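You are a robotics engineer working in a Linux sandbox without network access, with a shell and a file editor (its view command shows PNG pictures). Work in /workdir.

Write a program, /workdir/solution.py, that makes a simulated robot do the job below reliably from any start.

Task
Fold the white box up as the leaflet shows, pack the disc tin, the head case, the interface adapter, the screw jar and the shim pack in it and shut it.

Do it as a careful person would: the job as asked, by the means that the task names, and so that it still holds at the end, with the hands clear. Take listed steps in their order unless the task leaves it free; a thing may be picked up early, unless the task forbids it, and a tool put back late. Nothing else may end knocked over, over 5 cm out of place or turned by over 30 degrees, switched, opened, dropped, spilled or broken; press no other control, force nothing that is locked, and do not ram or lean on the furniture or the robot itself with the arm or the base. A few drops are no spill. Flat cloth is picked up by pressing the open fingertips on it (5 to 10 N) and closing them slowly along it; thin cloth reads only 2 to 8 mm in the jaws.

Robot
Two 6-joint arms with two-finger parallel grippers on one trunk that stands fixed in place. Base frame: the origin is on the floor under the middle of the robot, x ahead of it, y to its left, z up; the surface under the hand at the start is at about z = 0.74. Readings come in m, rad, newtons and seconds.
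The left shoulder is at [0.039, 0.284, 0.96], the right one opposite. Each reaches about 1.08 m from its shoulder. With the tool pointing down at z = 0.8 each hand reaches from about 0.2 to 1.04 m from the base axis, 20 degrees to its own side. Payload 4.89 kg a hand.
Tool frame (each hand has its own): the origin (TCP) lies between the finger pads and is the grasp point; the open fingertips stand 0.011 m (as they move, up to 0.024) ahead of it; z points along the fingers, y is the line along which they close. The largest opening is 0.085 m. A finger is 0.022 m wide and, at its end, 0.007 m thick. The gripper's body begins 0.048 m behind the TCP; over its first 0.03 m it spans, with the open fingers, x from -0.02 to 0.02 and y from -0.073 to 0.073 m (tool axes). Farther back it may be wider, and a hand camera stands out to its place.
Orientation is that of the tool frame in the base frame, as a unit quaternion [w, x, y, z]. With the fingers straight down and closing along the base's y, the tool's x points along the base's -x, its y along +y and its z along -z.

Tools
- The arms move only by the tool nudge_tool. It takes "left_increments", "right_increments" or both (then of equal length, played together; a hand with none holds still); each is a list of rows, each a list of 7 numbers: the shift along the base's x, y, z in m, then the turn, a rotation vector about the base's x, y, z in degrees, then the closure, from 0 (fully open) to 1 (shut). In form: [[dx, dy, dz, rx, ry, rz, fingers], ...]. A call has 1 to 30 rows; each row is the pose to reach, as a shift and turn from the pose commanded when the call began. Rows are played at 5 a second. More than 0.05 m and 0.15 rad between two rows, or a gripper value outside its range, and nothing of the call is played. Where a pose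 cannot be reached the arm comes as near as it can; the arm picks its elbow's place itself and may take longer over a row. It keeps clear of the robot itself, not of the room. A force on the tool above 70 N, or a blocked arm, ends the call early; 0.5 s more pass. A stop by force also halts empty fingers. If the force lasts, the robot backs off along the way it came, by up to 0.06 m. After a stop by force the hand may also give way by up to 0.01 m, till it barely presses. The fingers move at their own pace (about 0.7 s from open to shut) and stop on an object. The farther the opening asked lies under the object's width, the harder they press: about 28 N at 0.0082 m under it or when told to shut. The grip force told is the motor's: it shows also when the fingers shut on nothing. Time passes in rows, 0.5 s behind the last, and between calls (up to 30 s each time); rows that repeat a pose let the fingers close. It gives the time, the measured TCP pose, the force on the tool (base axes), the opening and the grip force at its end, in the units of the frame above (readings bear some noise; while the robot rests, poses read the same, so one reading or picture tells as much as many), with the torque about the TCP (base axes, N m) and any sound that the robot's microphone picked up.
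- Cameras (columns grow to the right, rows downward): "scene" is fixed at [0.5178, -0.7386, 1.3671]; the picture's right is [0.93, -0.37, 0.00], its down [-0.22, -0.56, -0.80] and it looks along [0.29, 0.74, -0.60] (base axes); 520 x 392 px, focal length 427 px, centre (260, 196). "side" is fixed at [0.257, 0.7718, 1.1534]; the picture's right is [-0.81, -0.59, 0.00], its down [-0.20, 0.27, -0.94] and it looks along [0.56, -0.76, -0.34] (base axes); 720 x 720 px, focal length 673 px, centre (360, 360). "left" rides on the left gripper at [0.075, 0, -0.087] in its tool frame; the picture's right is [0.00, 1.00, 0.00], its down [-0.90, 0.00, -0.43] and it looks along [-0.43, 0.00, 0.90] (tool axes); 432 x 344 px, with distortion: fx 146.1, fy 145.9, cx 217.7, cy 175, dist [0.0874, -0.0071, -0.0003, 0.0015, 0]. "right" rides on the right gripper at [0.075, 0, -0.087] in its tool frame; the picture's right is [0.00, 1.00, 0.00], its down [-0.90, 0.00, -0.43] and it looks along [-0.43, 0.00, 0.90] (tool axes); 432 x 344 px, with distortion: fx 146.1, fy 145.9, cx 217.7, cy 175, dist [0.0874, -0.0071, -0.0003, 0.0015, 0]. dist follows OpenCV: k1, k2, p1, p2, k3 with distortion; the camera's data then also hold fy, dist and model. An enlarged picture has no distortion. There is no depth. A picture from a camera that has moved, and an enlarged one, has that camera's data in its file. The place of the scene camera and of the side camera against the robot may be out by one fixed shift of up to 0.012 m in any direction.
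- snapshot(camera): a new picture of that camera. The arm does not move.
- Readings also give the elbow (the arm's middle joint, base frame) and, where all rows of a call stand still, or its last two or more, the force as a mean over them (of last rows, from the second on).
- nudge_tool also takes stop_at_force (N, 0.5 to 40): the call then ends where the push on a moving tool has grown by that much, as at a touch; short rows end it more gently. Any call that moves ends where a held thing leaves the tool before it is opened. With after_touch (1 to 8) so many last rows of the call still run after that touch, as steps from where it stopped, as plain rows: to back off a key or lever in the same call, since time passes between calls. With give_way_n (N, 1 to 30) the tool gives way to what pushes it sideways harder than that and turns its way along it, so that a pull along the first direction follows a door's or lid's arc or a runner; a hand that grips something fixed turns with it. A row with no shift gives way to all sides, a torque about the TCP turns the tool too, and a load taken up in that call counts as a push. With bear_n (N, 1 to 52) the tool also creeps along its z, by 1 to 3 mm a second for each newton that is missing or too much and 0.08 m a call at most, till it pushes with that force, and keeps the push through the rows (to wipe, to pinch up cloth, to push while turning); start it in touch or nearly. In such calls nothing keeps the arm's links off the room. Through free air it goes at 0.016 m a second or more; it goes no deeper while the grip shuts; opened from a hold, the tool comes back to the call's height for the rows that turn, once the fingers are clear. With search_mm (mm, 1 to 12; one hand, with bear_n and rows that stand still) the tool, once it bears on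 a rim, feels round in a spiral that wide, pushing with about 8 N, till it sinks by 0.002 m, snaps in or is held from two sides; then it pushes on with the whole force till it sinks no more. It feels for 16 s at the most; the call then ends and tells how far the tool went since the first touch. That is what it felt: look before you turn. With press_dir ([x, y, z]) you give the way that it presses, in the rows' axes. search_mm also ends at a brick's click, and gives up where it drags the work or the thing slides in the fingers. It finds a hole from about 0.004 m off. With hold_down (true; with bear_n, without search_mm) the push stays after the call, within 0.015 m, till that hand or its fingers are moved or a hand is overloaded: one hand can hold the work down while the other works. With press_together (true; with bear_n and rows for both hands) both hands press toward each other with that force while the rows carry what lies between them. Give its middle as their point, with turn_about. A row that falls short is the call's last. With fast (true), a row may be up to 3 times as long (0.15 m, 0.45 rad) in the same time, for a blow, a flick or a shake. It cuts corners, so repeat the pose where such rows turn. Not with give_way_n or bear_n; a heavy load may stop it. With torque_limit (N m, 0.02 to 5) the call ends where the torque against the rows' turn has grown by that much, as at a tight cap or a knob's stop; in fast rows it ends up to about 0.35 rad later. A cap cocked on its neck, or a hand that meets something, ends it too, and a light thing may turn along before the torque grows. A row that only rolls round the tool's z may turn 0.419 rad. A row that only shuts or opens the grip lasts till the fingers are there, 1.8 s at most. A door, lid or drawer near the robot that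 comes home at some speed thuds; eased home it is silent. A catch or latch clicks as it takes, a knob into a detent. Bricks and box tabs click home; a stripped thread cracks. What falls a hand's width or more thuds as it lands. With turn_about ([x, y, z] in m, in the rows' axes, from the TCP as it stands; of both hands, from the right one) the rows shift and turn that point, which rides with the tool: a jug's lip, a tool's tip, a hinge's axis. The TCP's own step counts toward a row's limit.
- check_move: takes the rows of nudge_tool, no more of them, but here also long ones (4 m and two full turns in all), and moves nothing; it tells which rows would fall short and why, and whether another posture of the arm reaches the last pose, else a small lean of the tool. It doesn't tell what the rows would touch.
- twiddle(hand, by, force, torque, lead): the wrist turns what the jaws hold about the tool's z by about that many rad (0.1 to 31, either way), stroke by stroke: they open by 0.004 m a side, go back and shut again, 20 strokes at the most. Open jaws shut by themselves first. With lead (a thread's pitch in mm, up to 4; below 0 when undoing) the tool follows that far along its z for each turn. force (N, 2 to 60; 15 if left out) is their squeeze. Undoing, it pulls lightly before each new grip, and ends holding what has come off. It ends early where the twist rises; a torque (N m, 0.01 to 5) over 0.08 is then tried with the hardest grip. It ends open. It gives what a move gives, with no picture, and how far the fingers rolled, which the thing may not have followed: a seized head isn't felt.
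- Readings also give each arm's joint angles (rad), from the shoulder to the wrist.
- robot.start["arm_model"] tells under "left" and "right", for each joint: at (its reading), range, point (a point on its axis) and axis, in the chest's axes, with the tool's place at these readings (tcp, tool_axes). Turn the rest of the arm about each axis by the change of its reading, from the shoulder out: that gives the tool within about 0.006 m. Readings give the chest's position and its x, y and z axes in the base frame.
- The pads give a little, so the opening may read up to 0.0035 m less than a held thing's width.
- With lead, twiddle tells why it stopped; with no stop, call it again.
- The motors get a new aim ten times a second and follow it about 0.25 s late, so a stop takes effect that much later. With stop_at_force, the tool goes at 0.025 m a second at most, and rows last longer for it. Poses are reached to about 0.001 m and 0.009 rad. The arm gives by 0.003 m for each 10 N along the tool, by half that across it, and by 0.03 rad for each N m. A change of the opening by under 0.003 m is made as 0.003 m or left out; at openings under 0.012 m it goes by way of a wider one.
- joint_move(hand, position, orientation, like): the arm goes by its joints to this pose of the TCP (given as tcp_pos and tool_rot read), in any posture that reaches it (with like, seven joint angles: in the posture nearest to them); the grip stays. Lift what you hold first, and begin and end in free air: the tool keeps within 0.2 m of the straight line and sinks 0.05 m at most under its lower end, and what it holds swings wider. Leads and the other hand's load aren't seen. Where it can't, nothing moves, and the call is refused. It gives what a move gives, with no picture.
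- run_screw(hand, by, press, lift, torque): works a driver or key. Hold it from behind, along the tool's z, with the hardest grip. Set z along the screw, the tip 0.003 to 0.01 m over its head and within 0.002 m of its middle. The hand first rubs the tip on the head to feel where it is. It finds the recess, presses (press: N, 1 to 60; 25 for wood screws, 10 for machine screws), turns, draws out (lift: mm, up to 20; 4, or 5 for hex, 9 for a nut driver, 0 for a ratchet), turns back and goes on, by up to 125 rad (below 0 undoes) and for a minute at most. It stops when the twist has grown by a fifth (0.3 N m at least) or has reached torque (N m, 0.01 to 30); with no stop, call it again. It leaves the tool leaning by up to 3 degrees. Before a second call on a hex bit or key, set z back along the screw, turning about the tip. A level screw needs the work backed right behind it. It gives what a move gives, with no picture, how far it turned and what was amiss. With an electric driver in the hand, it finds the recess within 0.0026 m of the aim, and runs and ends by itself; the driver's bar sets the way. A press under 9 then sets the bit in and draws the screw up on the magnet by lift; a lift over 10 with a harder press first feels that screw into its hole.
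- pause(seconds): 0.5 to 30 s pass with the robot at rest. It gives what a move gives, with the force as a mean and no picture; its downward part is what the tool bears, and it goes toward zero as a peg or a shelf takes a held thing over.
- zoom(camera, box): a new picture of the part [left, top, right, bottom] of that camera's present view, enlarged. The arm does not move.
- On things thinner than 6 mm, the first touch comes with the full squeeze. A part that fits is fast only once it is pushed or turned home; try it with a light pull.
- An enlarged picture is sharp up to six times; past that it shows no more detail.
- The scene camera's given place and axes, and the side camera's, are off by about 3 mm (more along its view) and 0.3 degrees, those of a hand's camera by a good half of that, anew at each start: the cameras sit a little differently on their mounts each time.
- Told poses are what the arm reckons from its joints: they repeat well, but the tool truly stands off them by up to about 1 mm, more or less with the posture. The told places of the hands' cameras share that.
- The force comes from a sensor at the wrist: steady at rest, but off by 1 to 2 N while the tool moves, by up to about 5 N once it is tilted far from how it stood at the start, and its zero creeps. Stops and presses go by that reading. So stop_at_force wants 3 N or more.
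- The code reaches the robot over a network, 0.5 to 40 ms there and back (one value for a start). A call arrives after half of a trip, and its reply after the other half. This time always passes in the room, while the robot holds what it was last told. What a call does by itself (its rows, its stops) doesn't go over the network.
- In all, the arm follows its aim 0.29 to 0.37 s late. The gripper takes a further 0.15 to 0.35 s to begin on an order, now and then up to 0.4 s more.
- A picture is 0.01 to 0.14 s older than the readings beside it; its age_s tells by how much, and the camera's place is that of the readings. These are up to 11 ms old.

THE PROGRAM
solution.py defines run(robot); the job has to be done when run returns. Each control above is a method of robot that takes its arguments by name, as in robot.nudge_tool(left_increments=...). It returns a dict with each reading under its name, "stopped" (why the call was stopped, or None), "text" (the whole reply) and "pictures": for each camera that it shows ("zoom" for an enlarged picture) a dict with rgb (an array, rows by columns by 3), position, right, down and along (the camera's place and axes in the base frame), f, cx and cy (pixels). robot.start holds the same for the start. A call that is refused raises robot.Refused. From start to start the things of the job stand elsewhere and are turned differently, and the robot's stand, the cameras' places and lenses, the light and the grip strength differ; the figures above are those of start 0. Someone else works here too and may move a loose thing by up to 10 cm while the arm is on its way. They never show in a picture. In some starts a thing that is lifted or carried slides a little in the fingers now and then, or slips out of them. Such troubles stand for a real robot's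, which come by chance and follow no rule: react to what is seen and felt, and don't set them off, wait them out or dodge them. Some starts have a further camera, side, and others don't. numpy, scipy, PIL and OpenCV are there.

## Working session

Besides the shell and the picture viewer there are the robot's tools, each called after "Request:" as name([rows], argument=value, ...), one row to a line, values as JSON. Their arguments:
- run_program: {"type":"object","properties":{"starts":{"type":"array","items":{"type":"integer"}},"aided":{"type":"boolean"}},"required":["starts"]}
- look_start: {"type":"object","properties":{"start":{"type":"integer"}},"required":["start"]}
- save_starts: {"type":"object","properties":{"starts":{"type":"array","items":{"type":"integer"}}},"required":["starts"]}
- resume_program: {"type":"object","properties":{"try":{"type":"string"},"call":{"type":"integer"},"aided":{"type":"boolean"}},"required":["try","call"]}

Start 0 reads:
time_s: 0.0
left_tcp_pos: [0.6294, 0.1976, 0.9994]
left_tool_rot: [0.0, 0.0, 1.0, 0.0]
left_ft_force: [0.0, 0.0, 0.0]
left_moment: [0.0, 0.0, 0.0]
left_opening: 0.0853
left_grip_force: 0.0
left_joint angles: [0.152, 0.297, 0.0, 1.597, 1.895, 1.571, 0.152]
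left_elbow: [0.1821, 0.3941, 1.3659]
right_tcp_pos: [0.6096, -0.3235, 1.0725]
right_tool_rot: [0.001, 0.0, 1.0, 0.0]
right_ft_force: [0.0, 0.0, 0.0]
right_moment: [0.0, 0.0, 0.0]
right_opening: 0.0853
right_grip_force: 0.0
right_joint angles: [-0.068, 0.131, 0.0, 1.613, 1.744, 1.571, -0.07]
right_elbow: [0.1161, -0.417, 1.381]
chest position: [-0.0001, -0.0001, 0.9601]
chest axes: [[1.0, 0.0, 0.0], [0.0, 1.0, 0.0], [0.0, 0.0, 1.0]]
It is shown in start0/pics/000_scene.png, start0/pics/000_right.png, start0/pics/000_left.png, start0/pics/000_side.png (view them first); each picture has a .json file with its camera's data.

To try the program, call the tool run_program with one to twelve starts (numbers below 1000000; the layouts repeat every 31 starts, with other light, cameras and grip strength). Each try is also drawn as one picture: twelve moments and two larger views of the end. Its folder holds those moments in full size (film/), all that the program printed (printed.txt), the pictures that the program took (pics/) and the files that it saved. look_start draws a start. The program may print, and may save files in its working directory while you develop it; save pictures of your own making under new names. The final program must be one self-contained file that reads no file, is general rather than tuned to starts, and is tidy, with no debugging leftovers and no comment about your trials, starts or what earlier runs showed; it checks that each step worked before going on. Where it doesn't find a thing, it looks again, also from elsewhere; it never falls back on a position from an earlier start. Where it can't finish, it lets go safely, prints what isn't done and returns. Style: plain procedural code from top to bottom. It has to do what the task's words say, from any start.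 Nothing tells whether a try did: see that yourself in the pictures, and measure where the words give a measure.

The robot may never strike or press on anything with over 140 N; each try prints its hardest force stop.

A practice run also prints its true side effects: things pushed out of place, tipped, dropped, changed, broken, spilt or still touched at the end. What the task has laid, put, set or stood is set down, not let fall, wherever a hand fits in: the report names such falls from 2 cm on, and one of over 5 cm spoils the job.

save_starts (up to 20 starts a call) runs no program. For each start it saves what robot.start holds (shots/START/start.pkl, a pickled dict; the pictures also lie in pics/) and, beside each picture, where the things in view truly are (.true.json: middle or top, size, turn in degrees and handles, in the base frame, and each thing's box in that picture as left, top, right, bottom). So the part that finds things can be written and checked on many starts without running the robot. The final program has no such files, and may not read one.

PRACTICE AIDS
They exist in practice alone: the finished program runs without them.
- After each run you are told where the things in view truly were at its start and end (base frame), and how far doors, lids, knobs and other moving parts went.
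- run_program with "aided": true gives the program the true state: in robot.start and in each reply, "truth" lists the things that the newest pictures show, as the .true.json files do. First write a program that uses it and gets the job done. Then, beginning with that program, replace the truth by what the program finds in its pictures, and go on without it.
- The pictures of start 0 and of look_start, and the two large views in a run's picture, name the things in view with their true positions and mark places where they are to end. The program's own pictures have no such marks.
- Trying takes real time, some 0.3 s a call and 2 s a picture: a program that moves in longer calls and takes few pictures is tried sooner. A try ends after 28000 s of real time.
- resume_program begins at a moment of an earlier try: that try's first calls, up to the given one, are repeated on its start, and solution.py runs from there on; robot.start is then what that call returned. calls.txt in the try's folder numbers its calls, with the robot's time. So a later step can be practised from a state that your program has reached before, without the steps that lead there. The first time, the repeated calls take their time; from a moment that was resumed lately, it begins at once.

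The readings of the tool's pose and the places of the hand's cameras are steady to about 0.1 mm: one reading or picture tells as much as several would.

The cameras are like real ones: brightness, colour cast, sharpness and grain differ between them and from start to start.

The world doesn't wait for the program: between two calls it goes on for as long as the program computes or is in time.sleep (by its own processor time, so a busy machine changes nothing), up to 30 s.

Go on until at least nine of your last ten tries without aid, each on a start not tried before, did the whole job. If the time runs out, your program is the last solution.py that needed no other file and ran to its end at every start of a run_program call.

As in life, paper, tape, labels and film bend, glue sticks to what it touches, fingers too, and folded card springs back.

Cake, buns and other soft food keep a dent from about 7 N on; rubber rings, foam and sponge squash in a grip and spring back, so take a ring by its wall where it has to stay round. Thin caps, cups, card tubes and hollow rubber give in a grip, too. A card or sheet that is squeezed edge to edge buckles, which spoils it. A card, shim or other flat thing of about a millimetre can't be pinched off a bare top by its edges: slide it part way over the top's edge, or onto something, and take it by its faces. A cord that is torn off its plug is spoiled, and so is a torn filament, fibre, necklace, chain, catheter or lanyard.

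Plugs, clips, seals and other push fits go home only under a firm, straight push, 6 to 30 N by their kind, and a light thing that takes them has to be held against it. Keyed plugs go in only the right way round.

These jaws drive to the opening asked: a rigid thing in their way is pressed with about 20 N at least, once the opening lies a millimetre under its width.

```bash
cd /workdir; ls -laR . | head -50; cat start0/pics/*.json; nproc; free -g; python3 -c "import cv2, scipy, numpy; print(cv2.__version__, scipy.__version__, numpy.__version__)"
```

```text
.:
total 16
drwxr-xr-x  4 agent agent 4096 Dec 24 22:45 .
drwxr-xr-x 22 root  root  4096 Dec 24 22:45 ..
drwxr-xr-x  2 agent agent 4096 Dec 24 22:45 pics
drwxr-xr-x  3 agent agent 4096 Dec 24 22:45 start0

./pics:
total 8
drwxr-xr-x 2 agent agent 4096 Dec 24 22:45 .
drwxr-xr-x 4 agent agent 4096 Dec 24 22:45 ..

./start0:
total 12
drwxr-xr-x 3 agent agent 4096 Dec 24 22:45 .
drwxr-xr-x 4 agent agent 4096 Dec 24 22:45 ..
drwxr-xr-x 2 agent agent 4096 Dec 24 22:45 pics

./start0/pics:
total 1464
drwxr-xr-x 2 agent agent   4096 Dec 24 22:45 .
drwxr-xr-x 3 agent agent   4096 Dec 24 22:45 ..
-rw-r--r-- 1 agent agent    273 Jan  1  1970 000_left.json
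-rw-r--r-- 1 agent agent 197721 Jan  1  1970 000_left.png
-rw-r--r-- 1 agent agent    276 Jan  1  1970 000_right.json
-rw-r--r-- 1 agent agent 241119 Jan  1  1970 000_right.png
-rw-r--r-- 1 agent agent    199 Jan  1  1970 000_scene.json
-rw-r--r-- 1 agent agent 333026 Jan  1  1970 000_scene.png
-rw-r--r-- 1 agent agent    197 Jan  1  1970 000_side.json
-rw-r--r-- 1 agent agent 693129 Jan  1  1970 000_side.png
{"position": [0.554, 0.1981, 1.0868], "right": [-0.0001, 1.0, -0.0003], "down": [0.9019, 0.0002, 0.432], "along": [0.432, -0.0002, -0.9019], "f": 146.1, "cx": 217.7, "cy": 175.0, "fy": 145.9, "dist": [0.0874, -0.0071, -0.0003, 0.0015, 0], "model": "radial", "age_s": 0.098}{"position": [0.5346, -0.324, 1.1599], "right": [0.0002, 1.0, -0.0003], "down": [0.9017, -0.0001, 0.4322], "along": [0.4322, -0.0003, -0.9017], "f": 146.1, "cx": 217.7, "cy": 175.0, "fy": 145.9, "dist": [0.0874, -0.0071, -0.0003, 0.0015, 0], "model": "radial", "age_s": 0.088}{"position": [0.5178, -0.7386, 1.3671], "right": [0.9294, -0.3691, 0.0], "down": [-0.2225, -0.5602, -0.7979], "along": [0.2945, 0.7416, -0.6027], "f": 427.1, "cx": 260.0, "cy": 196.0, "age_s": 0.084}{"position": [0.257, 0.7718, 1.1534], "right": [-0.8058, -0.5922, 0.0], "down": [-0.2007, 0.2731, -0.9408], "along": [0.5572, -0.7581, -0.3389], "f": 673.1, "cx": 360.0, "cy": 360.0, "age_s": 0.09}2
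               total        used        free      shared  buff/cache   available
Mem:               3           0           3           0           0           3
Swap:              0           0           0
4.12.0 1.16.1 2.3.5
```

View /workdir/start0/pics/000_scene.png

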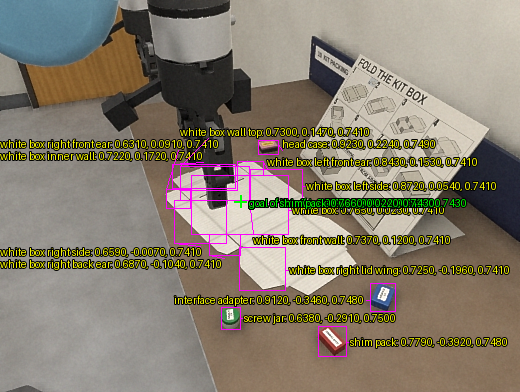

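View /workdir/start0/pics/000_side.png

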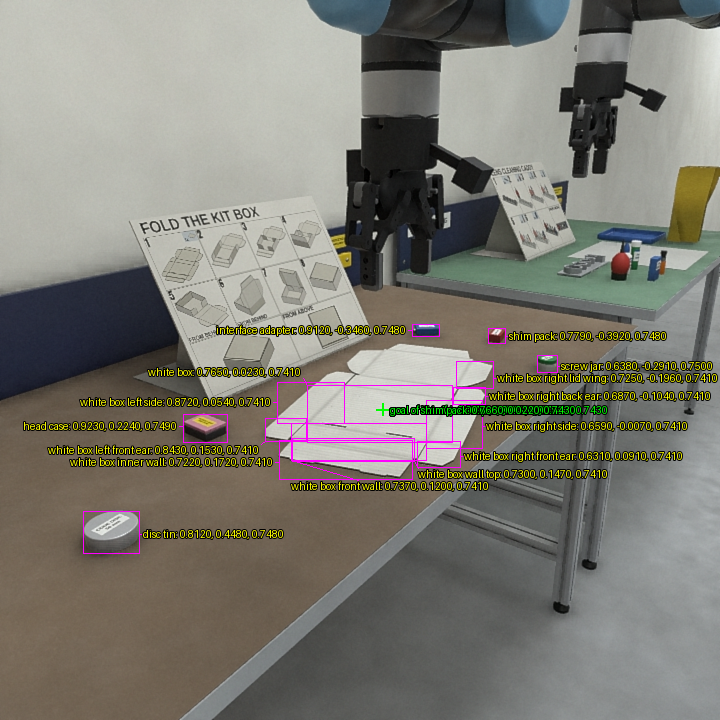

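View /workdir/start0/pics/000_left.png

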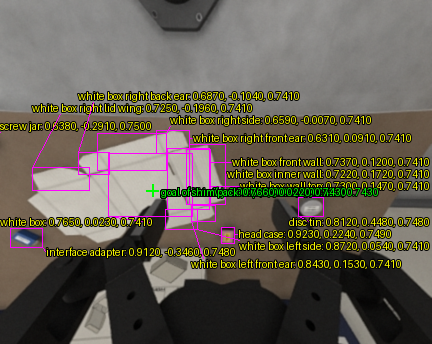

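View /workdir/start0/pics/000_right.png

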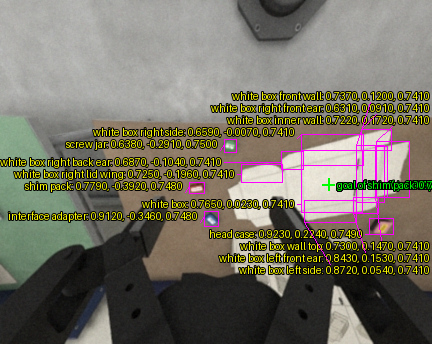

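Request:
save_starts(starts=[0,1,2,3,4,5,6,7,8,9,10,11,12,13,14,15,16,17,18,19])

```text
shots/0: start.pkl, pics/000_scene.true.json, pics/000_right.true.json, pics/000_left.true.json, pics/000_side.true.json
shots/1: start.pkl, pics/000_scene.true.json, pics/000_right.true.json, pics/000_left.true.json, pics/000_side.true.json
shots/2: start.pkl, pics/000_scene.true.json, pics/000_right.true.json, pics/000_left.true.json, pics/000_side.true.json
shots/3: start.pkl, pics/000_scene.true.json, pics/000_right.true.json, pics/000_left.true.json, pics/000_side.true.json
shots/4: start.pkl, pics/000_scene.true.json, pics/000_right.true.json, pics/000_left.true.json, pics/000_side.true.json
shots/5: start.pkl, pics/000_scene.true.json, pics/000_right.true.json, pics/000_left.true.json, pics/000_side.true.json
shots/6: start.pkl, pics/000_scene.true.json, pics/000_right.true.json, pics/000_left.true.json, pics/000_side.true.json
shots/7: start.pkl, pics/000_scene.true.json, pics/000_right.true.json, pics/000_left.true.json, pics/000_side.true.json
shots/8: start.pkl, pics/000_scene.true.json, pics/000_right.true.json, pics/000_left.true.json, pics/000_side.true.json
shots/9: start.pkl, pics/000_scene.true.json, pics/000_right.true.json, pics/000_left.true.json, pics/000_side.true.json
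shots/10: start.pkl, pics/000_scene.true.json, pics/000_right.true.json, pics/000_left.true.json, pics/000_side.true.json
shots/11: start.pkl, pics/000_scene.true.json, pics/000_right.true.json, pics/000_left.true.json, pics/000_side.true.json
shots/12: start.pkl, pics/000_scene.true.json, pics/000_right.true.json, pics/000_left.true.json, pics/000_side.true.json
shots/13: start.pkl, pics/000_scene.true.json, pics/000_right.true.json, pics/000_left.true.json, pics/000_side.true.json
shots/14: start.pkl, pics/000_scene.true.json, pics/000_right.true.json, pics/000_left.true.json, pics/000_side.true.json
shots/15: start.pkl, pics/000_scene.true.json, pics/000_right.true.json, pics/000_left.true.json, pics/000_side.true.json
shots/16: start.pkl, pics/000_scene.true.json, pics/000_right.true.json, pics/000_left.true.json, pics/000_side.true.json
shots/17: start.pkl, pics/000_scene.true.json, pics/000_right.true.json, pics/000_left.true.json, pics/000_side.true.json
shots/18: start.pkl, pics/000_scene.true.json, pics/000_right.true.json, pics/000_left.true.json, pics/000_side.true.json
shots/19: start.pkl, pics/000_scene.true.json, pics/000_right.true.json, pics/000_left.true.json, pics/000_side.true.json
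```

Request:
save_starts(starts=[20,21,22,23,24,25,26,27,28,29,30])

```text
shots/20: start.pkl, pics/000_scene.true.json, pics/000_right.true.json, pics/000_left.true.json, pics/000_side.true.json
shots/21: start.pkl, pics/000_scene.true.json, pics/000_right.true.json, pics/000_left.true.json, pics/000_side.true.json
shots/22: start.pkl, pics/000_scene.true.json, pics/000_right.true.json, pics/000_left.true.json, pics/000_side.true.json
shots/23: start.pkl, pics/000_scene.true.json, pics/000_right.true.json, pics/000_left.true.json, pics/000_side.true.json
shots/24: start.pkl, pics/000_scene.true.json, pics/000_right.true.json, pics/000_left.true.json, pics/000_side.true.json
shots/25: start.pkl, pics/000_scene.true.json, pics/000_right.true.json, pics/000_left.true.json, pics/000_side.true.json
shots/26: start.pkl, pics/000_scene.true.json, pics/000_right.true.json, pics/000_left.true.json, pics/000_side.true.json
shots/27: start.pkl, pics/000_scene.true.json, pics/000_right.true.json, pics/000_left.true.json, pics/000_side.true.json
shots/28: start.pkl, pics/000_scene.true.json, pics/000_right.true.json, pics/000_left.true.json, pics/000_side.true.json
shots/29: start.pkl, pics/000_scene.true.json, pics/000_right.true.json, pics/000_left.true.json, pics/000_side.true.json
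shots/30: start.pkl, pics/000_scene.true.json, pics/000_right.true.json, pics/000_left.true.json, pics/000_side.true.json
```

```bash
cd /workdir; ls shots/0 shots/0/pics; cat shots/0/pics/000_side.true.json; python3 -c "
import pickle
d=pickle.load(open('shots/0/start.pkl','rb'))
for k,v in d.items():
    if k=='pictures': print(k,{a:{b:(getattr(c,'shape',c)) for b,c in x.items()} for a,x in v.items()})
    else: print(k,repr(v))
"
```

```text
shots/0:
pics
start.pkl

shots/0/pics:
000_left.json
000_left.png
000_left.true.json
000_right.json
000_right.png
000_right.true.json
000_scene.json
000_scene.png
000_scene.true.json
000_side.json
000_side.png
000_side.true.json
{"time_s": 0.0, "things": [{"name": "white box", "centre": [0.765, 0.023, 0.741], "size": [0.173, 0.153, 0.003], "yaw": -164.0, "tilt": 0, "foot_top_z": [0.74, 0.743], "box": [307, 385, 452, 442]}, {"name": "disc tin", "centre": [0.812, 0.448, 0.748], "size": [0.053, 0.053, 0.017], "yaw": -85.0, "tilt": 0, "foot_top_z": [0.74, 0.757], "box": [83, 511, 139, 553]}, {"name": "white box inside", "top": [0.766, 0.022, 0.743], "size": [0.146, 0.116], "yaw": -164.0}, {"name": "head case", "centre": [0.923, 0.224, 0.749], "size": [0.048, 0.036, 0.018], "yaw": 177.0, "tilt": 0, "foot_top_z": [0.74, 0.758], "box": [183, 414, 227, 442]}, {"name": "interface adapter", "centre": [0.912, -0.346, 0.748], "size": [0.051, 0.032, 0.016], "yaw": 39.0, "tilt": 0, "foot_top_z": [0.74, 0.756], "box": [412, 324, 439, 336]}, {"name": "screw jar", "centre": [0.638, -0.291, 0.75], "size": [0.032, 0.032, 0.021], "yaw": -105.0, "tilt": 0, "foot_top_z": [0.74, 0.761], "box": [537, 355, 557, 372]}, {"name": "shim pack", "centre": [0.779, -0.392, 0.748], "size": [0.042, 0.024, 0.016], "yaw": 102.0, "tilt": 0, "foot_top_z": [0.74, 0.756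], "box": [488, 328, 505, 343]}, {"name": "white box inner wall", "centre": [0.722, 0.172, 0.741], "handles": [[0.718, 0.187, 0.741]], "moves": "turns", "axis": [0.96, 0.28, 0.0], "pivot": [0.729, 0.15, 0.741], "now": 0.0, "shut_open": [90.0, 0.0], "box": [279, 440, 412, 479]}, {"name": "white box right front ear", "centre": [0.631, 0.091, 0.741], "handles": [[0.629, 0.114, 0.741]], "moves": "turns", "axis": [0.96, 0.28, 0.0], "pivot": [0.638, 0.063, 0.741], "now": -0.0, "shut_open": [90.0, 0.0], "box": [417, 441, 460, 467]}, {"name": "white box wall top", "centre": [0.73, 0.147, 0.741], "moves": "turns", "axis": [0.96, 0.28, 0.0], "pivot": [0.731, 0.143, 0.741], "now": -0.0, "shut_open": [90.0, 0.0], "box": [292, 438, 414, 461]}, {"name": "white box front wall", "centre": [0.737, 0.12, 0.741], "moves": "turns", "axis": [0.96, 0.28, 0.0], "pivot": [0.744, 0.097, 0.741], "now": -0.0, "shut_open": [90.0, 0.0], "box": [291, 423, 426, 460]}, {"name": "white box right side", "centre": [0.659, -0.007, 0.741], "moves": "turns", "axis": [-0.28, 0.96, 0.0], "pivot": [0.682, -0.001, 0.741], "now": 0.0, "shut_open": [90.0, 0.0], "box": [426, 400, 482, 448]}, {"name": "white box left front ear", "centre": [0.843, 0.153, 0.741], "handles": [[0.827, 0.172, 0.741]], "moves": "turns", "axis": [0.96, 0.28, 0.0], "pivot": [0.852, 0.125, 0.741], "now": -0.0, "shut_open": [90.0, 0.0], "box": [265, 418, 306, 441]}, {"name": "white box right lid wing", "centre": [0.725, -0.196, 0.741], "handles": [[0.715, -0.21, 0.741]], "moves": "turns", "axis": [-0.28, 0.96, 0.0], "pivot": [0.742, -0.188, 0.741], "now": 0.0, "shut_open": [90.0, 0.0], "box": [456, 361, 493, 388]}, {"name": "white box left side", "centre": [0.872, 0.054, 0.741], "moves": "turns", "axis": [0.28, -0.96, 0.0], "pivot": [0.849, 0.048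, 0.741], "now": 0.0, "shut_open": [90.0, 0.0], "box": [277, 382, 344, 423]}, {"name": "white box right back ear", "centre": [0.687, -0.104, 0.741], "handles": [[0.697, -0.122, 0.741]], "moves": "turns", "axis": [-0.96, -0.28, 0.0], "pivot": [0.679, -0.078, 0.741], "now": 0.0, "shut_open": [90.0, 0.0], "box": [453, 387, 485, 404]}]}stopped None
text 'time_s: 0.0\nleft_tcp_pos: [0.6294, 0.1976, 0.9994]\nleft_tool_rot: [0.0, 0.0, 1.0, 0.0]\nleft_ft_force: [0.0, 0.0, 0.0]\nleft_moment: [0.0, 0.0, 0.0]\nleft_opening: 0.0853\nleft_grip_force: 0.0\nleft_joint angles: [0.152, 0.297, 0.0, 1.597, 1.895, 1.571, 0.152]\nleft_elbow: [0.1821, 0.3941, 1.3659]\nright_tcp_pos: [0.6096, -0.3235, 1.0725]\nright_tool_rot: [0.001, 0.0, 1.0, 0.0]\nright_ft_force: [0.0, 0.0, 0.0]\nright_moment: [0.0, 0.0, 0.0]\nright_opening: 0.0853\nright_grip_force: 0.0\nright_joint angles: [-0.068, 0.131, 0.0, 1.613, 1.744, 1.571, -0.07]\nright_elbow: [0.1161, -0.417, 1.381]\nchest position: [-0.0001, -0.0001, 0.9601]\nchest axes: [[1.0, 0.0, 0.0], [0.0, 1.0, 0.0], [0.0, 0.0, 1.0]]'
time_s 0.0
left_tcp_pos [0.6294, 0.1976, 0.9994]
left_tool_rot [0.0, 0.0, 1.0, 0.0]
left_ft_force [0.0, 0.0, 0.0]
left_moment [0.0, 0.0, 0.0]
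left_opening 0.0853
left_grip_force 0.0
left_joint angles [0.152, 0.297, 0.0, 1.597, 1.895, 1.571, 0.152]
left_elbow [0.1821, 0.3941, 1.3659]
right_tcp_pos [0.6096, -0.3235, 1.0725]
right_tool_rot [0.001, 0.0, 1.0, 0.0]
right_ft_force [0.0, 0.0, 0.0]
right_moment [0.0, 0.0, 0.0]
right_opening 0.0853
right_grip_force 0.0
right_joint angles [-0.068, 0.131, 0.0, 1.613, 1.744, 1.571, -0.07]
right_elbow [0.1161, -0.417, 1.381]
chest position [-0.0001, -0.0001, 0.9601]
chest axes [[1.0, 0.0, 0.0], [0.0, 1.0, 0.0], [0.0, 0.0, 1.0]]
pictures {'scene': {'position': (3,), 'right': (3,), 'down': (3,), 'along': (3,), 'f': 427.1, 'cx': 260.0, 'cy': 196.0, 'age_s': 0.084, 'rgb': (392, 520, 3)}, 'right': {'position': (3,), 'right': (3,), 'down': (3,), 'along': (3,), 'f': 146.1, 'cx': 217.7, 'cy': 175.0, 'fy': 145.9, 'dist': (5,), 'model': 'radial', 'age_s': 0.088, 'rgb': (344, 432, 3)}, 'left': {'position': (3,), 'right': (3,), 'down': (3,), 'along': (3,), 'f': 146.1, 'cx': 217.7, 'cy': 175.0, 'fy': 145.9, 'dist': (5,), 'model': 'radial', 'age_s': 0.098, 'rgb': (344, 432, 3)}, 'side': {'position': (3,), 'right': (3,), 'down': (3,), 'along': (3,), 'f': 673.1, 'cx': 360.0, 'cy': 360.0, 'age_s': 0.09, 'rgb': (720, 720, 3)}}
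arm_model {'left': {'at': [0.15132, 0.2974, 0.0, 1.59767, 1.89578, 1.57062, 0.15184], 'range': [[-2.96706, 2.96706], [-1.65806, 1.95477], [0.0, 0.0], [0.03491, 2.86234], [-1.15192, 4.76475], [-2.96706, 2.96706], [-3.05433, 3.05433]], 'point': [[0.06, 0.42, 0.0], [0.0392, 0.2836, 0.0], [0.0392, 0.2836, 0.0], [0.182, 0.3943, 0.4064], [0.5494, 0.3383, 0.2815], [0.5302, 0.2128, 0.2815], [0.6292, 0.1977, 0.1815]], 'axis': [[0.0, 0.0, -1.0], [0.1507, 0.9886, 0.0], [0.0, 0.0, 0.0], [0.1507, 0.9886, 0.0], [-0.1507, -0.9886, 0.0], [0.9886, -0.1507, 0.0008], [-0.0008, 0.0003, 1.0]], 'slides': [False, False, False, False, False, False, False], 'tcp': [0.6293, 0.1976, 0.0395], 'tool_axes': [[-1.0, -0.0006, -0.0008], [-0.0006, 1.0, -0.0003], [0.0008, -0.0003, -1.0]]}, 'right': {'at': [-0.06859, 0.13038, 0.0, 1.61199, 1.74376, 1.57115, -0.06894], 'range': [[-2.96706, 2.96706], [-1.65806, 1.95477], [0.0, 0.0], [0.03491, 2.86234], [-1.15192, 4.76475], [-2.96706, 2.96706], [-3.05433, 3.05433]], 'point': [[0.06, -0.42, 0.0], [0.0695, -0.2823, 0.0], [0.0695, -0.2823, 0.0], [0.1156, -0.4168, 0.4214], [0.5009, -0.4432, 0.3545], [0.5096, -0.3165, 0.3545], [0.6096, -0.3234, 0.2546]], 'axis': [[0.0, 0.0, 1.0], [0.0685, 0.9977, 0.0], [0.0, 0.0, 0.0], [0.0685, 0.9977, 0.0], [-0.0685, -0.9977, 0.0], [-0.9977, 0.0685, -0.0015], [0.0015, -0.0004, -1.0]], 'slides': [False, False, False, False, False, False, False], 'tcp': [0.6098, -0.3235, 0.1126], 'tool_axes': [[-1.0, -0.0005, -0.0015], [-0.0005, 1.0, -0.0004], [0.0015, -0.0004, -1.0]]}}
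```

View /workdir/shots/0/pics/000_side.png

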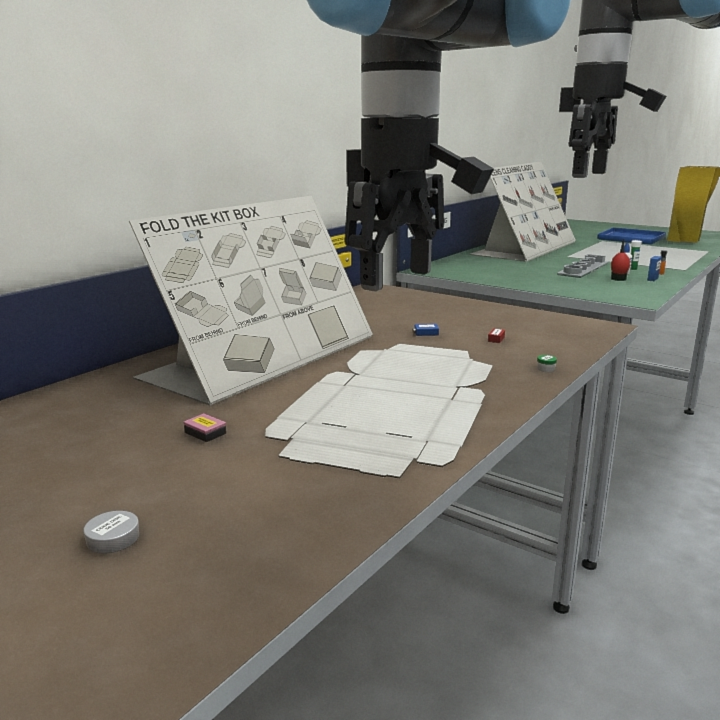

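```bash
cd /workdir; cat > survey.py <<'E'
import json,glob,pickle,os
import numpy as np
from PIL import Image
for s in range(31):
    T={}
    for f in glob.glob(f'shots/{s}/pics/*.true.json'):
        for t in json.load(open(f))['things']: T[t['name']]=t
    d=pickle.load(open(f'shots/{s}/start.pkl','rb'))
    b=T['white box']
    print(s,list(d['pictures']),'box',b['centre'],b['size'],b['yaw'],'L',d['left_tcp_pos'],'R',d['right_tcp_pos'],d['chest position'])
    print('    ',[(n,T[n]['centre'][:2],T[n]['size'],T[n]['yaw']) for n in T if not n.startswith('white box')])
ims=[Image.open(f'shots/{s}/pics/000_scene.png') for s in range(31)]
for k in range(2):
    W=Image.new('RGB',(520*4,392*4))
    for i,im in enumerate(ims[k*16:k*16+16]): W.paste(im.resize((520,392)),((i%4)*520,(i//4)*392))
    W.save(f'sheet{k}.png')
E
python3 survey.py
cat > solution.py <<'E'
import numpy as np
from PIL import Image
def run(robot):
    r=robot.zoom(camera='side',box=[120,180,380,420])
    r=robot.zoom(camera='side',box=[130,200,260,330])
    r=robot.zoom(camera='side',box=[230,200,360,330])
    r=robot.zoom(camera='side',box=[250,330,510,490])
    r=robot.zoom(camera='scene',box=[300,40,500,260])
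    print(r['text'])
    print({k:v for k,v in r['pictures']['zoom'].items() if k!='rgb'}, r['pictures']['zoom']['rgb'].shape)
    r=robot.nudge_tool(left_increments=[[0,0,0.01,0,0,0,0]])
    print(r['text']); print(r.keys(), r['pictures'].keys())
    for t in r['truth']: print(t)
E
```

```text
0 ['scene', 'right', 'left', 'side'] box [0.765, 0.023, 0.741] [0.173, 0.153, 0.003] -164.0 L [0.6294, 0.1976, 0.9994] R [0.6096, -0.3235, 1.0725] [-0.0001, -0.0001, 0.9601]
     [('disc tin', [0.812, 0.448], [0.053, 0.053, 0.017], -85.0), ('head case', [0.923, 0.224], [0.048, 0.036, 0.018], 177.0), ('interface adapter', [0.912, -0.346], [0.051, 0.032, 0.016], 39.0), ('screw jar', [0.638, -0.291], [0.032, 0.032, 0.021], -105.0), ('shim pack', [0.779, -0.392], [0.042, 0.024, 0.016], 102.0)]
1 ['scene', 'right', 'left', 'side'] box [0.762, -0.059, 0.741] [0.173, 0.153, 0.003] -4.0 L [0.545, 0.1298, 1.0803] R [0.7, -0.3506, 0.9895] [0.0001, 0.0001, 0.9598]
     [('disc tin', [0.851, 0.344], [0.053, 0.053, 0.017], -104.0), ('head case', [0.949, 0.269], [0.048, 0.036, 0.018], 97.0), ('interface adapter', [0.648, -0.348], [0.051, 0.032, 0.016], -95.0), ('screw jar', [0.916, -0.324], [0.032, 0.032, 0.021], 75.0), ('shim pack', [0.614, -0.242], [0.042, 0.024, 0.016], 46.0)]
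2 ['scene', 'right', 'left', 'side'] box [0.814, -0.032, 0.741] [0.173, 0.153, 0.003] 11.0 L [0.3912, 0.6107, 1.0091] R [0.5662, -0.2932, 1.0093] [-0.0001, 0.0001, 0.9602]
     [('disc tin', [0.944, 0.458], [0.053, 0.053, 0.017], -34.0), ('head case', [0.847, 0.373], [0.048, 0.036, 0.018], -40.0), ('interface adapter', [0.727, -0.248], [0.051, 0.032, 0.016], -129.0), ('screw jar', [0.638, -0.214], [0.032, 0.032, 0.021], 103.0), ('shim pack', [0.687, -0.37], [0.042, 0.024, 0.016], 154.0)]
3 ['scene', 'right', 'left', 'side'] box [0.789, -0.121, 0.741] [0.173, 0.153, 0.003] -6.0 L [0.6069, 0.1392, 1.0353] R [0.6866, -0.3521, 1.0144] [0.0, 0.0, 0.9598]
     [('disc tin', [0.686, 0.206], [0.053, 0.053, 0.017], 25.0), ('head case', [0.726, 0.353], [0.048, 0.036, 0.018], 10.0), ('interface adapter', [0.993, -0.347], [0.051, 0.032, 0.016], 63.0), ('screw jar', [0.792, -0.378], [0.032, 0.032, 0.021], -8.0), ('shim pack', [0.735, -0.331], [0.042, 0.024, 0.016], 148.0)]
4 ['scene', 'right', 'left', 'side'] box [0.804, 0.019, 0.741] [0.173, 0.153, 0.003] 10.0 L [0.6476, 0.2209, 1.0052] R [0.6494, -0.2218, 1.0518] [-0.0001, 0.0001, 0.9601]
     [('disc tin', [0.755, 0.422], [0.053, 0.053, 0.017], 50.0), ('head case', [0.619, 0.041], [0.048, 0.036, 0.018], 84.0), ('interface adapter', [1.079, -0.212], [0.051, 0.032, 0.016], 35.0), ('screw jar', [0.626, -0.118], [0.032, 0.032, 0.021], -96.0), ('shim pack', [0.697, -0.254], [0.042, 0.024, 0.016], -159.0)]
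5 ['scene', 'right', 'left', 'side'] box [0.806, -0.135, 0.741] [0.173, 0.153, 0.003] 19.0 L [0.658, 0.1133, 0.9937] R [0.6977, -0.3978, 1.0241] [-0.0002, -0.0, 0.9599]
     [('disc tin', [0.856, 0.188], [0.053, 0.053, 0.017], 14.0), ('head case', [0.861, 0.297], [0.048, 0.036, 0.018], 61.0), ('interface adapter', [0.643, -0.375], [0.051, 0.032, 0.016], 125.0), ('screw jar', [0.64, -0.307], [0.032, 0.032, 0.021], -81.0), ('shim pack', [0.865, -0.379], [0.042, 0.024, 0.016], 164.0)]
6 ['scene', 'right', 'left', 'side'] box [0.791, -0.089, 0.741] [0.173, 0.153, 0.003] 8.0 L [0.5245, 0.1966, 1.0128] R [0.5938, -0.2456, 0.9805] [0.0, 0.0002, 0.9599]
     [('disc tin', [0.966, 0.33], [0.053, 0.053, 0.017], 35.0), ('head case', [0.727, 0.336], [0.048, 0.036, 0.018], 173.0), ('interface adapter', [0.933, -0.353], [0.051, 0.032, 0.016], -88.0), ('screw jar', [0.624, -0.151], [0.032, 0.032, 0.021], -84.0), ('shim pack', [0.669, -0.382], [0.042, 0.024, 0.016], 53.0)]
7 ['scene', 'right', 'left', 'side'] box [0.761, -0.034, 0.741] [0.173, 0.153, 0.003] -18.0 L [0.6421, 0.2744, 0.9874] R [0.5955, -0.3004, 1.0138] [-0.0001, 0.0, 0.9601]
     [('disc tin', [0.665, 0.295], [0.053, 0.053, 0.017], -49.0), ('head case', [0.779, 0.381], [0.048, 0.036, 0.018], -67.0), ('interface adapter', [1.087, -0.282], [0.051, 0.032, 0.016], 140.0), ('screw jar', [0.975, -0.293], [0.032, 0.032, 0.021], -61.0), ('shim pack', [0.744, -0.317], [0.042, 0.024, 0.016], -111.0)]
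8 ['scene', 'right', 'left', 'side'] box [0.767, -0.06, 0.741] [0.173, 0.153, 0.003] -14.0 L [0.5892, 0.2922, 0.996] R [0.5775, -0.2548, 0.9987] [0.0, -0.0002, 0.9599]
     [('disc tin', [0.687, 0.351], [0.053, 0.053, 0.017], 140.0), ('head case', [0.877, 0.428], [0.048, 0.036, 0.018], -38.0), ('interface adapter', [1.01, -0.269], [0.051, 0.032, 0.016], 13.0), ('screw jar', [1.004, -0.186], [0.032, 0.032, 0.021], -167.0), ('shim pack', [0.683, -0.369], [0.042, 0.024, 0.016], -22.0)]
9 ['scene', 'right', 'left', 'side'] box [0.828, -0.143, 0.741] [0.173, 0.153, 0.003] 21.0 L [0.5532, 0.09, 0.9907] R [0.5213, -0.358, 0.9813] [0.0001, 0.0, 0.96]
     [('disc tin', [0.738, 0.206], [0.053, 0.053, 0.017], -88.0), ('head case', [1.009, 0.105], [0.048, 0.036, 0.018], 102.0), ('interface adapter', [0.754, -0.36], [0.051, 0.032, 0.016], 81.0), ('screw jar', [0.748, -0.448], [0.032, 0.032, 0.021], -124.0), ('shim pack', [0.647, -0.387], [0.042, 0.024, 0.016], -179.0)]
10 ['scene', 'right', 'left', 'side'] box [0.789, -0.015, 0.741] [0.173, 0.153, 0.003] -2.0 L [0.5171, 0.2156, 1.021] R [0.5208, -0.2077, 1.0807] [0.0001, -0.0, 0.9599]
     [('disc tin', [0.635, 0.149], [0.053, 0.053, 0.017], -11.0), ('head case', [0.64, 0.286], [0.048, 0.036, 0.018], 156.0), ('interface adapter', [0.611, 0.033], [0.051, 0.032, 0.016], -19.0), ('screw jar', [0.968, -0.31], [0.032, 0.032, 0.021], 14.0), ('shim pack', [0.664, -0.222], [0.042, 0.024, 0.016], -147.0)]
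11 ['scene', 'right', 'left', 'side'] box [0.815, -0.089, 0.741] [0.173, 0.153, 0.003] 33.0 L [0.6495, 0.1948, 0.9732] R [0.5292, -0.3136, 1.0537] [-0.0, -0.0001, 0.9598]
     [('disc tin', [0.828, 0.233], [0.053, 0.053, 0.017], -26.0), ('head case', [0.946, 0.068], [0.048, 0.036, 0.018], -62.0), ('interface adapter', [0.715, -0.453], [0.051, 0.032, 0.016], 18.0), ('screw jar', [0.659, -0.293], [0.032, 0.032, 0.021], 123.0), ('shim pack', [0.87, -0.423], [0.042, 0.024, 0.016], -16.0)]
12 ['scene', 'right', 'left', 'side'] box [0.786, -0.057, 0.741] [0.173, 0.153, 0.003] -31.0 L [0.5878, 0.1208, 1.0076] R [0.6977, -0.3514, 1.023] [-0.0, 0.0001, 0.9599]
     [('disc tin', [0.697, 0.185], [0.053, 0.053, 0.017], 119.0), ('head case', [0.945, 0.287], [0.048, 0.036, 0.018], 38.0), ('interface adapter', [0.714, -0.333], [0.051, 0.032, 0.016], -61.0), ('screw jar', [0.917, -0.423], [0.032, 0.032, 0.021], -4.0), ('shim pack', [0.833, -0.345], [0.042, 0.024, 0.016], 82.0)]
13 ['scene', 'right', 'left', 'side'] box [0.798, 0.004, 0.741] [0.173, 0.153, 0.003] -13.0 L [0.5289, 0.1851, 0.9775] R [0.6377, -0.2463, 1.0198] [-0.0001, -0.0001, 0.96]
     [('disc tin', [0.863, 0.392], [0.053, 0.053, 0.017], -70.0), ('head case', [0.676, 0.203], [0.048, 0.036, 0.018], -146.0), ('interface adapter', [0.808, -0.273], [0.051, 0.032, 0.016], 32.0), ('screw jar', [0.74, -0.213], [0.032, 0.032, 0.021], -174.0), ('shim pack', [0.86, -0.347], [0.042, 0.024, 0.016], -61.0)]
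14 ['scene', 'right', 'left', 'side'] box [0.809, -0.04, 0.741] [0.173, 0.153, 0.003] 1.0 L [0.5595, 0.1965, 0.9729] R [0.6249, -0.2533, 1.0246] [0.0002, -0.0001, 0.9599]
     [('disc tin', [0.789, 0.373], [0.053, 0.053, 0.017], -34.0), ('head case', [1.079, 0.225], [0.048, 0.036, 0.018], 159.0), ('interface adapter', [0.678, -0.301], [0.051, 0.032, 0.016], 153.0), ('screw jar', [0.636, -0.204], [0.032, 0.032, 0.021], 128.0), ('shim pack', [0.629, -0.119], [0.042, 0.024, 0.016], 124.0)]
15 ['scene', 'right', 'left', 'side'] box [0.82, -0.133, 0.741] [0.173, 0.153, 0.003] 1.0 L [0.5363, 0.1631, 1.0757] R [0.6855, -0.2487, 1.0329] [-0.0, -0.0001, 0.9599]
     [('disc tin', [0.725, 0.357], [0.053, 0.053, 0.017], 4.0), ('head case', [0.875, 0.404], [0.048, 0.036, 0.018], 98.0), ('interface adapter', [0.638, 0.059], [0.051, 0.032, 0.016], -77.0), ('screw jar', [0.675, -0.361], [0.032, 0.032, 0.021], 124.0), ('shim pack', [0.963, -0.306], [0.042, 0.024, 0.016], -142.0)]
16 ['scene', 'right', 'left', 'side'] box [0.82, 0.006, 0.741] [0.173, 0.153, 0.003] 10.0 L [0.7142, 0.2538, 0.9894] R [0.3931, -0.6134, 0.9722] [-0.0, -0.0002, 0.9599]
     [('disc tin', [0.719, 0.375], [0.053, 0.053, 0.017], 39.0), ('head case', [0.834, 0.415], [0.048, 0.036, 0.018], -157.0), ('interface adapter', [0.982, -0.255], [0.051, 0.032, 0.016], -51.0), ('screw jar', [0.878, -0.317], [0.032, 0.032, 0.021], -51.0), ('shim pack', [0.731, -0.227], [0.042, 0.024, 0.016], 157.0)]
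17 ['scene', 'right', 'left', 'side'] box [0.805, -0.139, 0.741] [0.173, 0.153, 0.003] 0.0 L [0.5655, 0.2329, 0.9929] R [0.636, -0.3398, 1.0357] [0.0001, 0.0, 0.9602]
     [('disc tin', [0.755, 0.233], [0.053, 0.053, 0.017], 85.0), ('head case', [0.93, 0.236], [0.048, 0.036, 0.018], 94.0), ('interface adapter', [0.997, -0.214], [0.051, 0.032, 0.016], 86.0), ('screw jar', [0.672, -0.454], [0.032, 0.032, 0.021], 1.0), ('shim pack', [0.629, -0.127], [0.042, 0.024, 0.016], -15.0)]
18 ['scene', 'right', 'left', 'side'] box [0.752, -0.113, 0.741] [0.173, 0.153, 0.003] -9.0 L [0.5474, 0.1207, 1.0294] R [0.6222, -0.3759, 1.0475] [0.0001, -0.0001, 0.96]
     [('disc tin', [0.692, 0.337], [0.053, 0.053, 0.017], 54.0), ('head case', [0.629, 0.065], [0.048, 0.036, 0.018], 32.0), ('interface adapter', [0.934, -0.258], [0.051, 0.032, 0.016], 69.0), ('screw jar', [0.703, -0.369], [0.032, 0.032, 0.021], 75.0), ('shim pack', [1.062, -0.312], [0.042, 0.024, 0.016], 128.0)]
19 ['scene', 'right', 'left', 'side'] box [0.773, 0.017, 0.741] [0.173, 0.153, 0.003] -38.0 L [0.5601, 0.2751, 1.0064] R [0.6565, -0.3365, 0.9892] [-0.0, 0.0, 0.9602]
     [('disc tin', [0.72, 0.355], [0.053, 0.053, 0.017], -46.0), ('head case', [0.728, 0.254], [0.048, 0.036, 0.018], -94.0), ('interface adapter', [0.982, -0.092], [0.051, 0.032, 0.016], 157.0), ('screw jar', [0.707, -0.29], [0.032, 0.032, 0.021], 79.0), ('shim pack', [0.818, -0.325], [0.042, 0.024, 0.016], -172.0)]
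20 ['scene', 'right', 'left', 'side'] box [0.759, 0.078, 0.741] [0.173, 0.153, 0.003] 23.0 L [0.5992, 0.2515, 1.0193] R [0.719, -0.3024, 1.0023] [-0.0001, 0.0001, 0.96]
     [('disc tin', [0.89, 0.359], [0.053, 0.053, 0.017], 118.0), ('head case', [0.805, 0.461], [0.048, 0.036, 0.018], 161.0), ('interface adapter', [0.694, -0.16], [0.051, 0.032, 0.016], -63.0), ('screw jar', [0.914, -0.22], [0.032, 0.032, 0.021], 142.0), ('shim pack', [0.931, -0.07], [0.042, 0.024, 0.016], -177.0)]
21 ['scene', 'right', 'left', 'side'] box [0.82, -0.089, 0.741] [0.173, 0.153, 0.003] 19.0 L [0.6296, 0.1831, 1.0419] R [0.5284, -0.3415, 0.9903] [0.0001, -0.0, 0.9602]
     [('disc tin', [0.817, 0.282], [0.053, 0.053, 0.017], 72.0), ('head case', [0.691, 0.325], [0.048, 0.036, 0.018], 49.0), ('interface adapter', [0.682, -0.409], [0.051, 0.032, 0.016], 148.0), ('screw jar', [0.971, -0.251], [0.032, 0.032, 0.021], 139.0), ('shim pack', [0.768, -0.347], [0.042, 0.024, 0.016], 20.0)]
22 ['scene', 'right', 'left', 'side'] box [0.743, -0.041, 0.741] [0.173, 0.153, 0.003] 3.0 L [0.5945, 0.1541, 1.0803] R [0.656, -0.3959, 1.0437] [0.0, 0.0001, 0.96]
     [('disc tin', [0.711, 0.343], [0.053, 0.053, 0.017], 29.0), ('head case', [0.926, 0.204], [0.048, 0.036, 0.018], 161.0), ('interface adapter', [0.689, -0.318], [0.051, 0.032, 0.016], -31.0), ('screw jar', [0.634, -0.255], [0.032, 0.032, 0.021], -111.0), ('shim pack', [0.851, -0.356], [0.042, 0.024, 0.016], -35.0)]
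23 ['scene', 'right', 'left', 'side'] box [0.803, -0.069, 0.741] [0.173, 0.153, 0.003] 0.0 L [0.6545, 0.2643, 1.0593] R [0.6594, -0.4003, 1.0467] [0.0001, 0.0001, 0.9601]
     [('disc tin', [0.756, 0.311], [0.053, 0.053, 0.017], 27.0), ('head case', [0.84, 0.305], [0.048, 0.036, 0.018], -173.0), ('interface adapter', [0.757, -0.41], [0.051, 0.032, 0.016], 166.0), ('screw jar', [0.874, -0.413], [0.032, 0.032, 0.021], 143.0), ('shim pack', [0.643, -0.237], [0.042, 0.024, 0.016], 30.0)]
24 ['scene', 'right', 'left', 'side'] box [0.775, -0.029, 0.741] [0.173, 0.153, 0.003] -30.0 L [0.6396, 0.2827, 0.9779] R [0.5135, -0.2247, 1.0099] [0.0002, -0.0001, 0.9602]
     [('disc tin', [0.917, 0.335], [0.053, 0.053, 0.017], 20.0), ('head case', [0.782, 0.332], [0.048, 0.036, 0.018], -139.0), ('interface adapter', [0.968, -0.374], [0.051, 0.032, 0.016], -120.0), ('screw jar', [0.71, -0.417], [0.032, 0.032, 0.021], 123.0), ('shim pack', [1.024, -0.173], [0.042, 0.024, 0.016], 96.0)]
25 ['scene', 'right', 'left', 'side'] box [0.828, -0.057, 0.741] [0.173, 0.153, 0.003] 2.0 L [0.6138, 0.1943, 1.0054] R [0.6835, -0.3791, 1.0492] [-0.0001, 0.0, 0.9599]
     [('disc tin', [0.662, 0.329], [0.053, 0.053, 0.017], -172.0), ('head case', [0.833, 0.341], [0.048, 0.036, 0.018], 29.0), ('interface adapter', [0.648, -0.156], [0.051, 0.032, 0.016], -59.0), ('screw jar', [0.874, -0.284], [0.032, 0.032, 0.021], -5.0), ('shim pack', [0.931, -0.345], [0.042, 0.024, 0.016], -115.0)]
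26 ['scene', 'right', 'left', 'side'] box [0.816, -0.19, 0.741] [0.173, 0.153, 0.003] 25.0 L [0.5483, 0.1151, 1.0216] R [0.6559, -0.36, 1.0789] [0.0001, -0.0, 0.96]
     [('disc tin', [0.958, 0.242], [0.053, 0.053, 0.017], -180.0), ('head case', [0.734, 0.215], [0.048, 0.036, 0.018], -101.0), ('interface adapter', [0.801, -0.464], [0.051, 0.032, 0.016], 138.0), ('screw jar', [1.024, -0.166], [0.032, 0.032, 0.021], -92.0), ('shim pack', [0.906, -0.434], [0.042, 0.024, 0.016], 12.0)]
27 ['scene', 'right', 'left', 'side'] box [0.727, 0.172, 0.741] [0.173, 0.153, 0.003] -152.0 L [0.5863, 0.3124, 0.9917] R [0.5303, -0.1817, 1.0007] [0.0001, 0.0, 0.9599]
     [('disc tin', [0.85, 0.417], [0.053, 0.053, 0.017], 40.0), ('head case', [1.059, 0.333], [0.048, 0.036, 0.018], 168.0), ('interface adapter', [0.734, -0.263], [0.051, 0.032, 0.016], 131.0), ('screw jar', [0.651, -0.06], [0.032, 0.032, 0.021], -19.0), ('shim pack', [0.65, -0.185], [0.042, 0.024, 0.016], -69.0)]
28 ['scene', 'right', 'left', 'side'] box [0.809, 0.114, 0.741] [0.173, 0.153, 0.003] 18.0 L [0.6534, 0.2301, 0.9929] R [0.6145, -0.2552, 1.0282] [0.0, -0.0001, 0.9599]
     [('disc tin', [0.617, 0.139], [0.053, 0.053, 0.017], 33.0), ('head case', [0.645, 0.468], [0.048, 0.036, 0.018], 106.0), ('interface adapter', [0.791, -0.125], [0.051, 0.032, 0.016], 3.0), ('screw jar', [0.777, -0.24], [0.032, 0.032, 0.021], 125.0), ('shim pack', [0.626, -0.285], [0.042, 0.024, 0.016], 72.0)]
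29 ['scene', 'right', 'left', 'side'] box [0.842, -0.098, 0.741] [0.173, 0.153, 0.003] 27.0 L [0.5474, 0.1216, 1.0799] R [0.64, -0.3735, 0.9953] [0.0001, 0.0, 0.9599]
     [('disc tin', [0.709, 0.296], [0.053, 0.053, 0.017], -55.0), ('head case', [0.885, 0.333], [0.048, 0.036, 0.018], -77.0), ('interface adapter', [0.715, -0.316], [0.051, 0.032, 0.016], 132.0), ('screw jar', [0.871, -0.371], [0.032, 0.032, 0.021], -128.0), ('shim pack', [0.698, -0.226], [0.042, 0.024, 0.016], -84.0)]
30 ['scene', 'right', 'left', 'side'] box [0.764, -0.063, 0.741] [0.173, 0.153, 0.003] 151.0 L [0.6741, 0.1754, 0.9912] R [0.5167, -0.2163, 1.0754] [-0.0001, -0.0001, 0.9601]
     [('disc tin', [0.806, 0.284], [0.053, 0.053, 0.017], -18.0), ('head case', [0.945, 0.385], [0.048, 0.036, 0.018], 106.0), ('interface adapter', [0.692, -0.41], [0.051, 0.032, 0.016], 177.0), ('screw jar', [0.764, -0.405], [0.032, 0.032, 0.021], 140.0), ('shim pack', [0.875, -0.229], [0.042, 0.024, 0.016], -1.0)]
```

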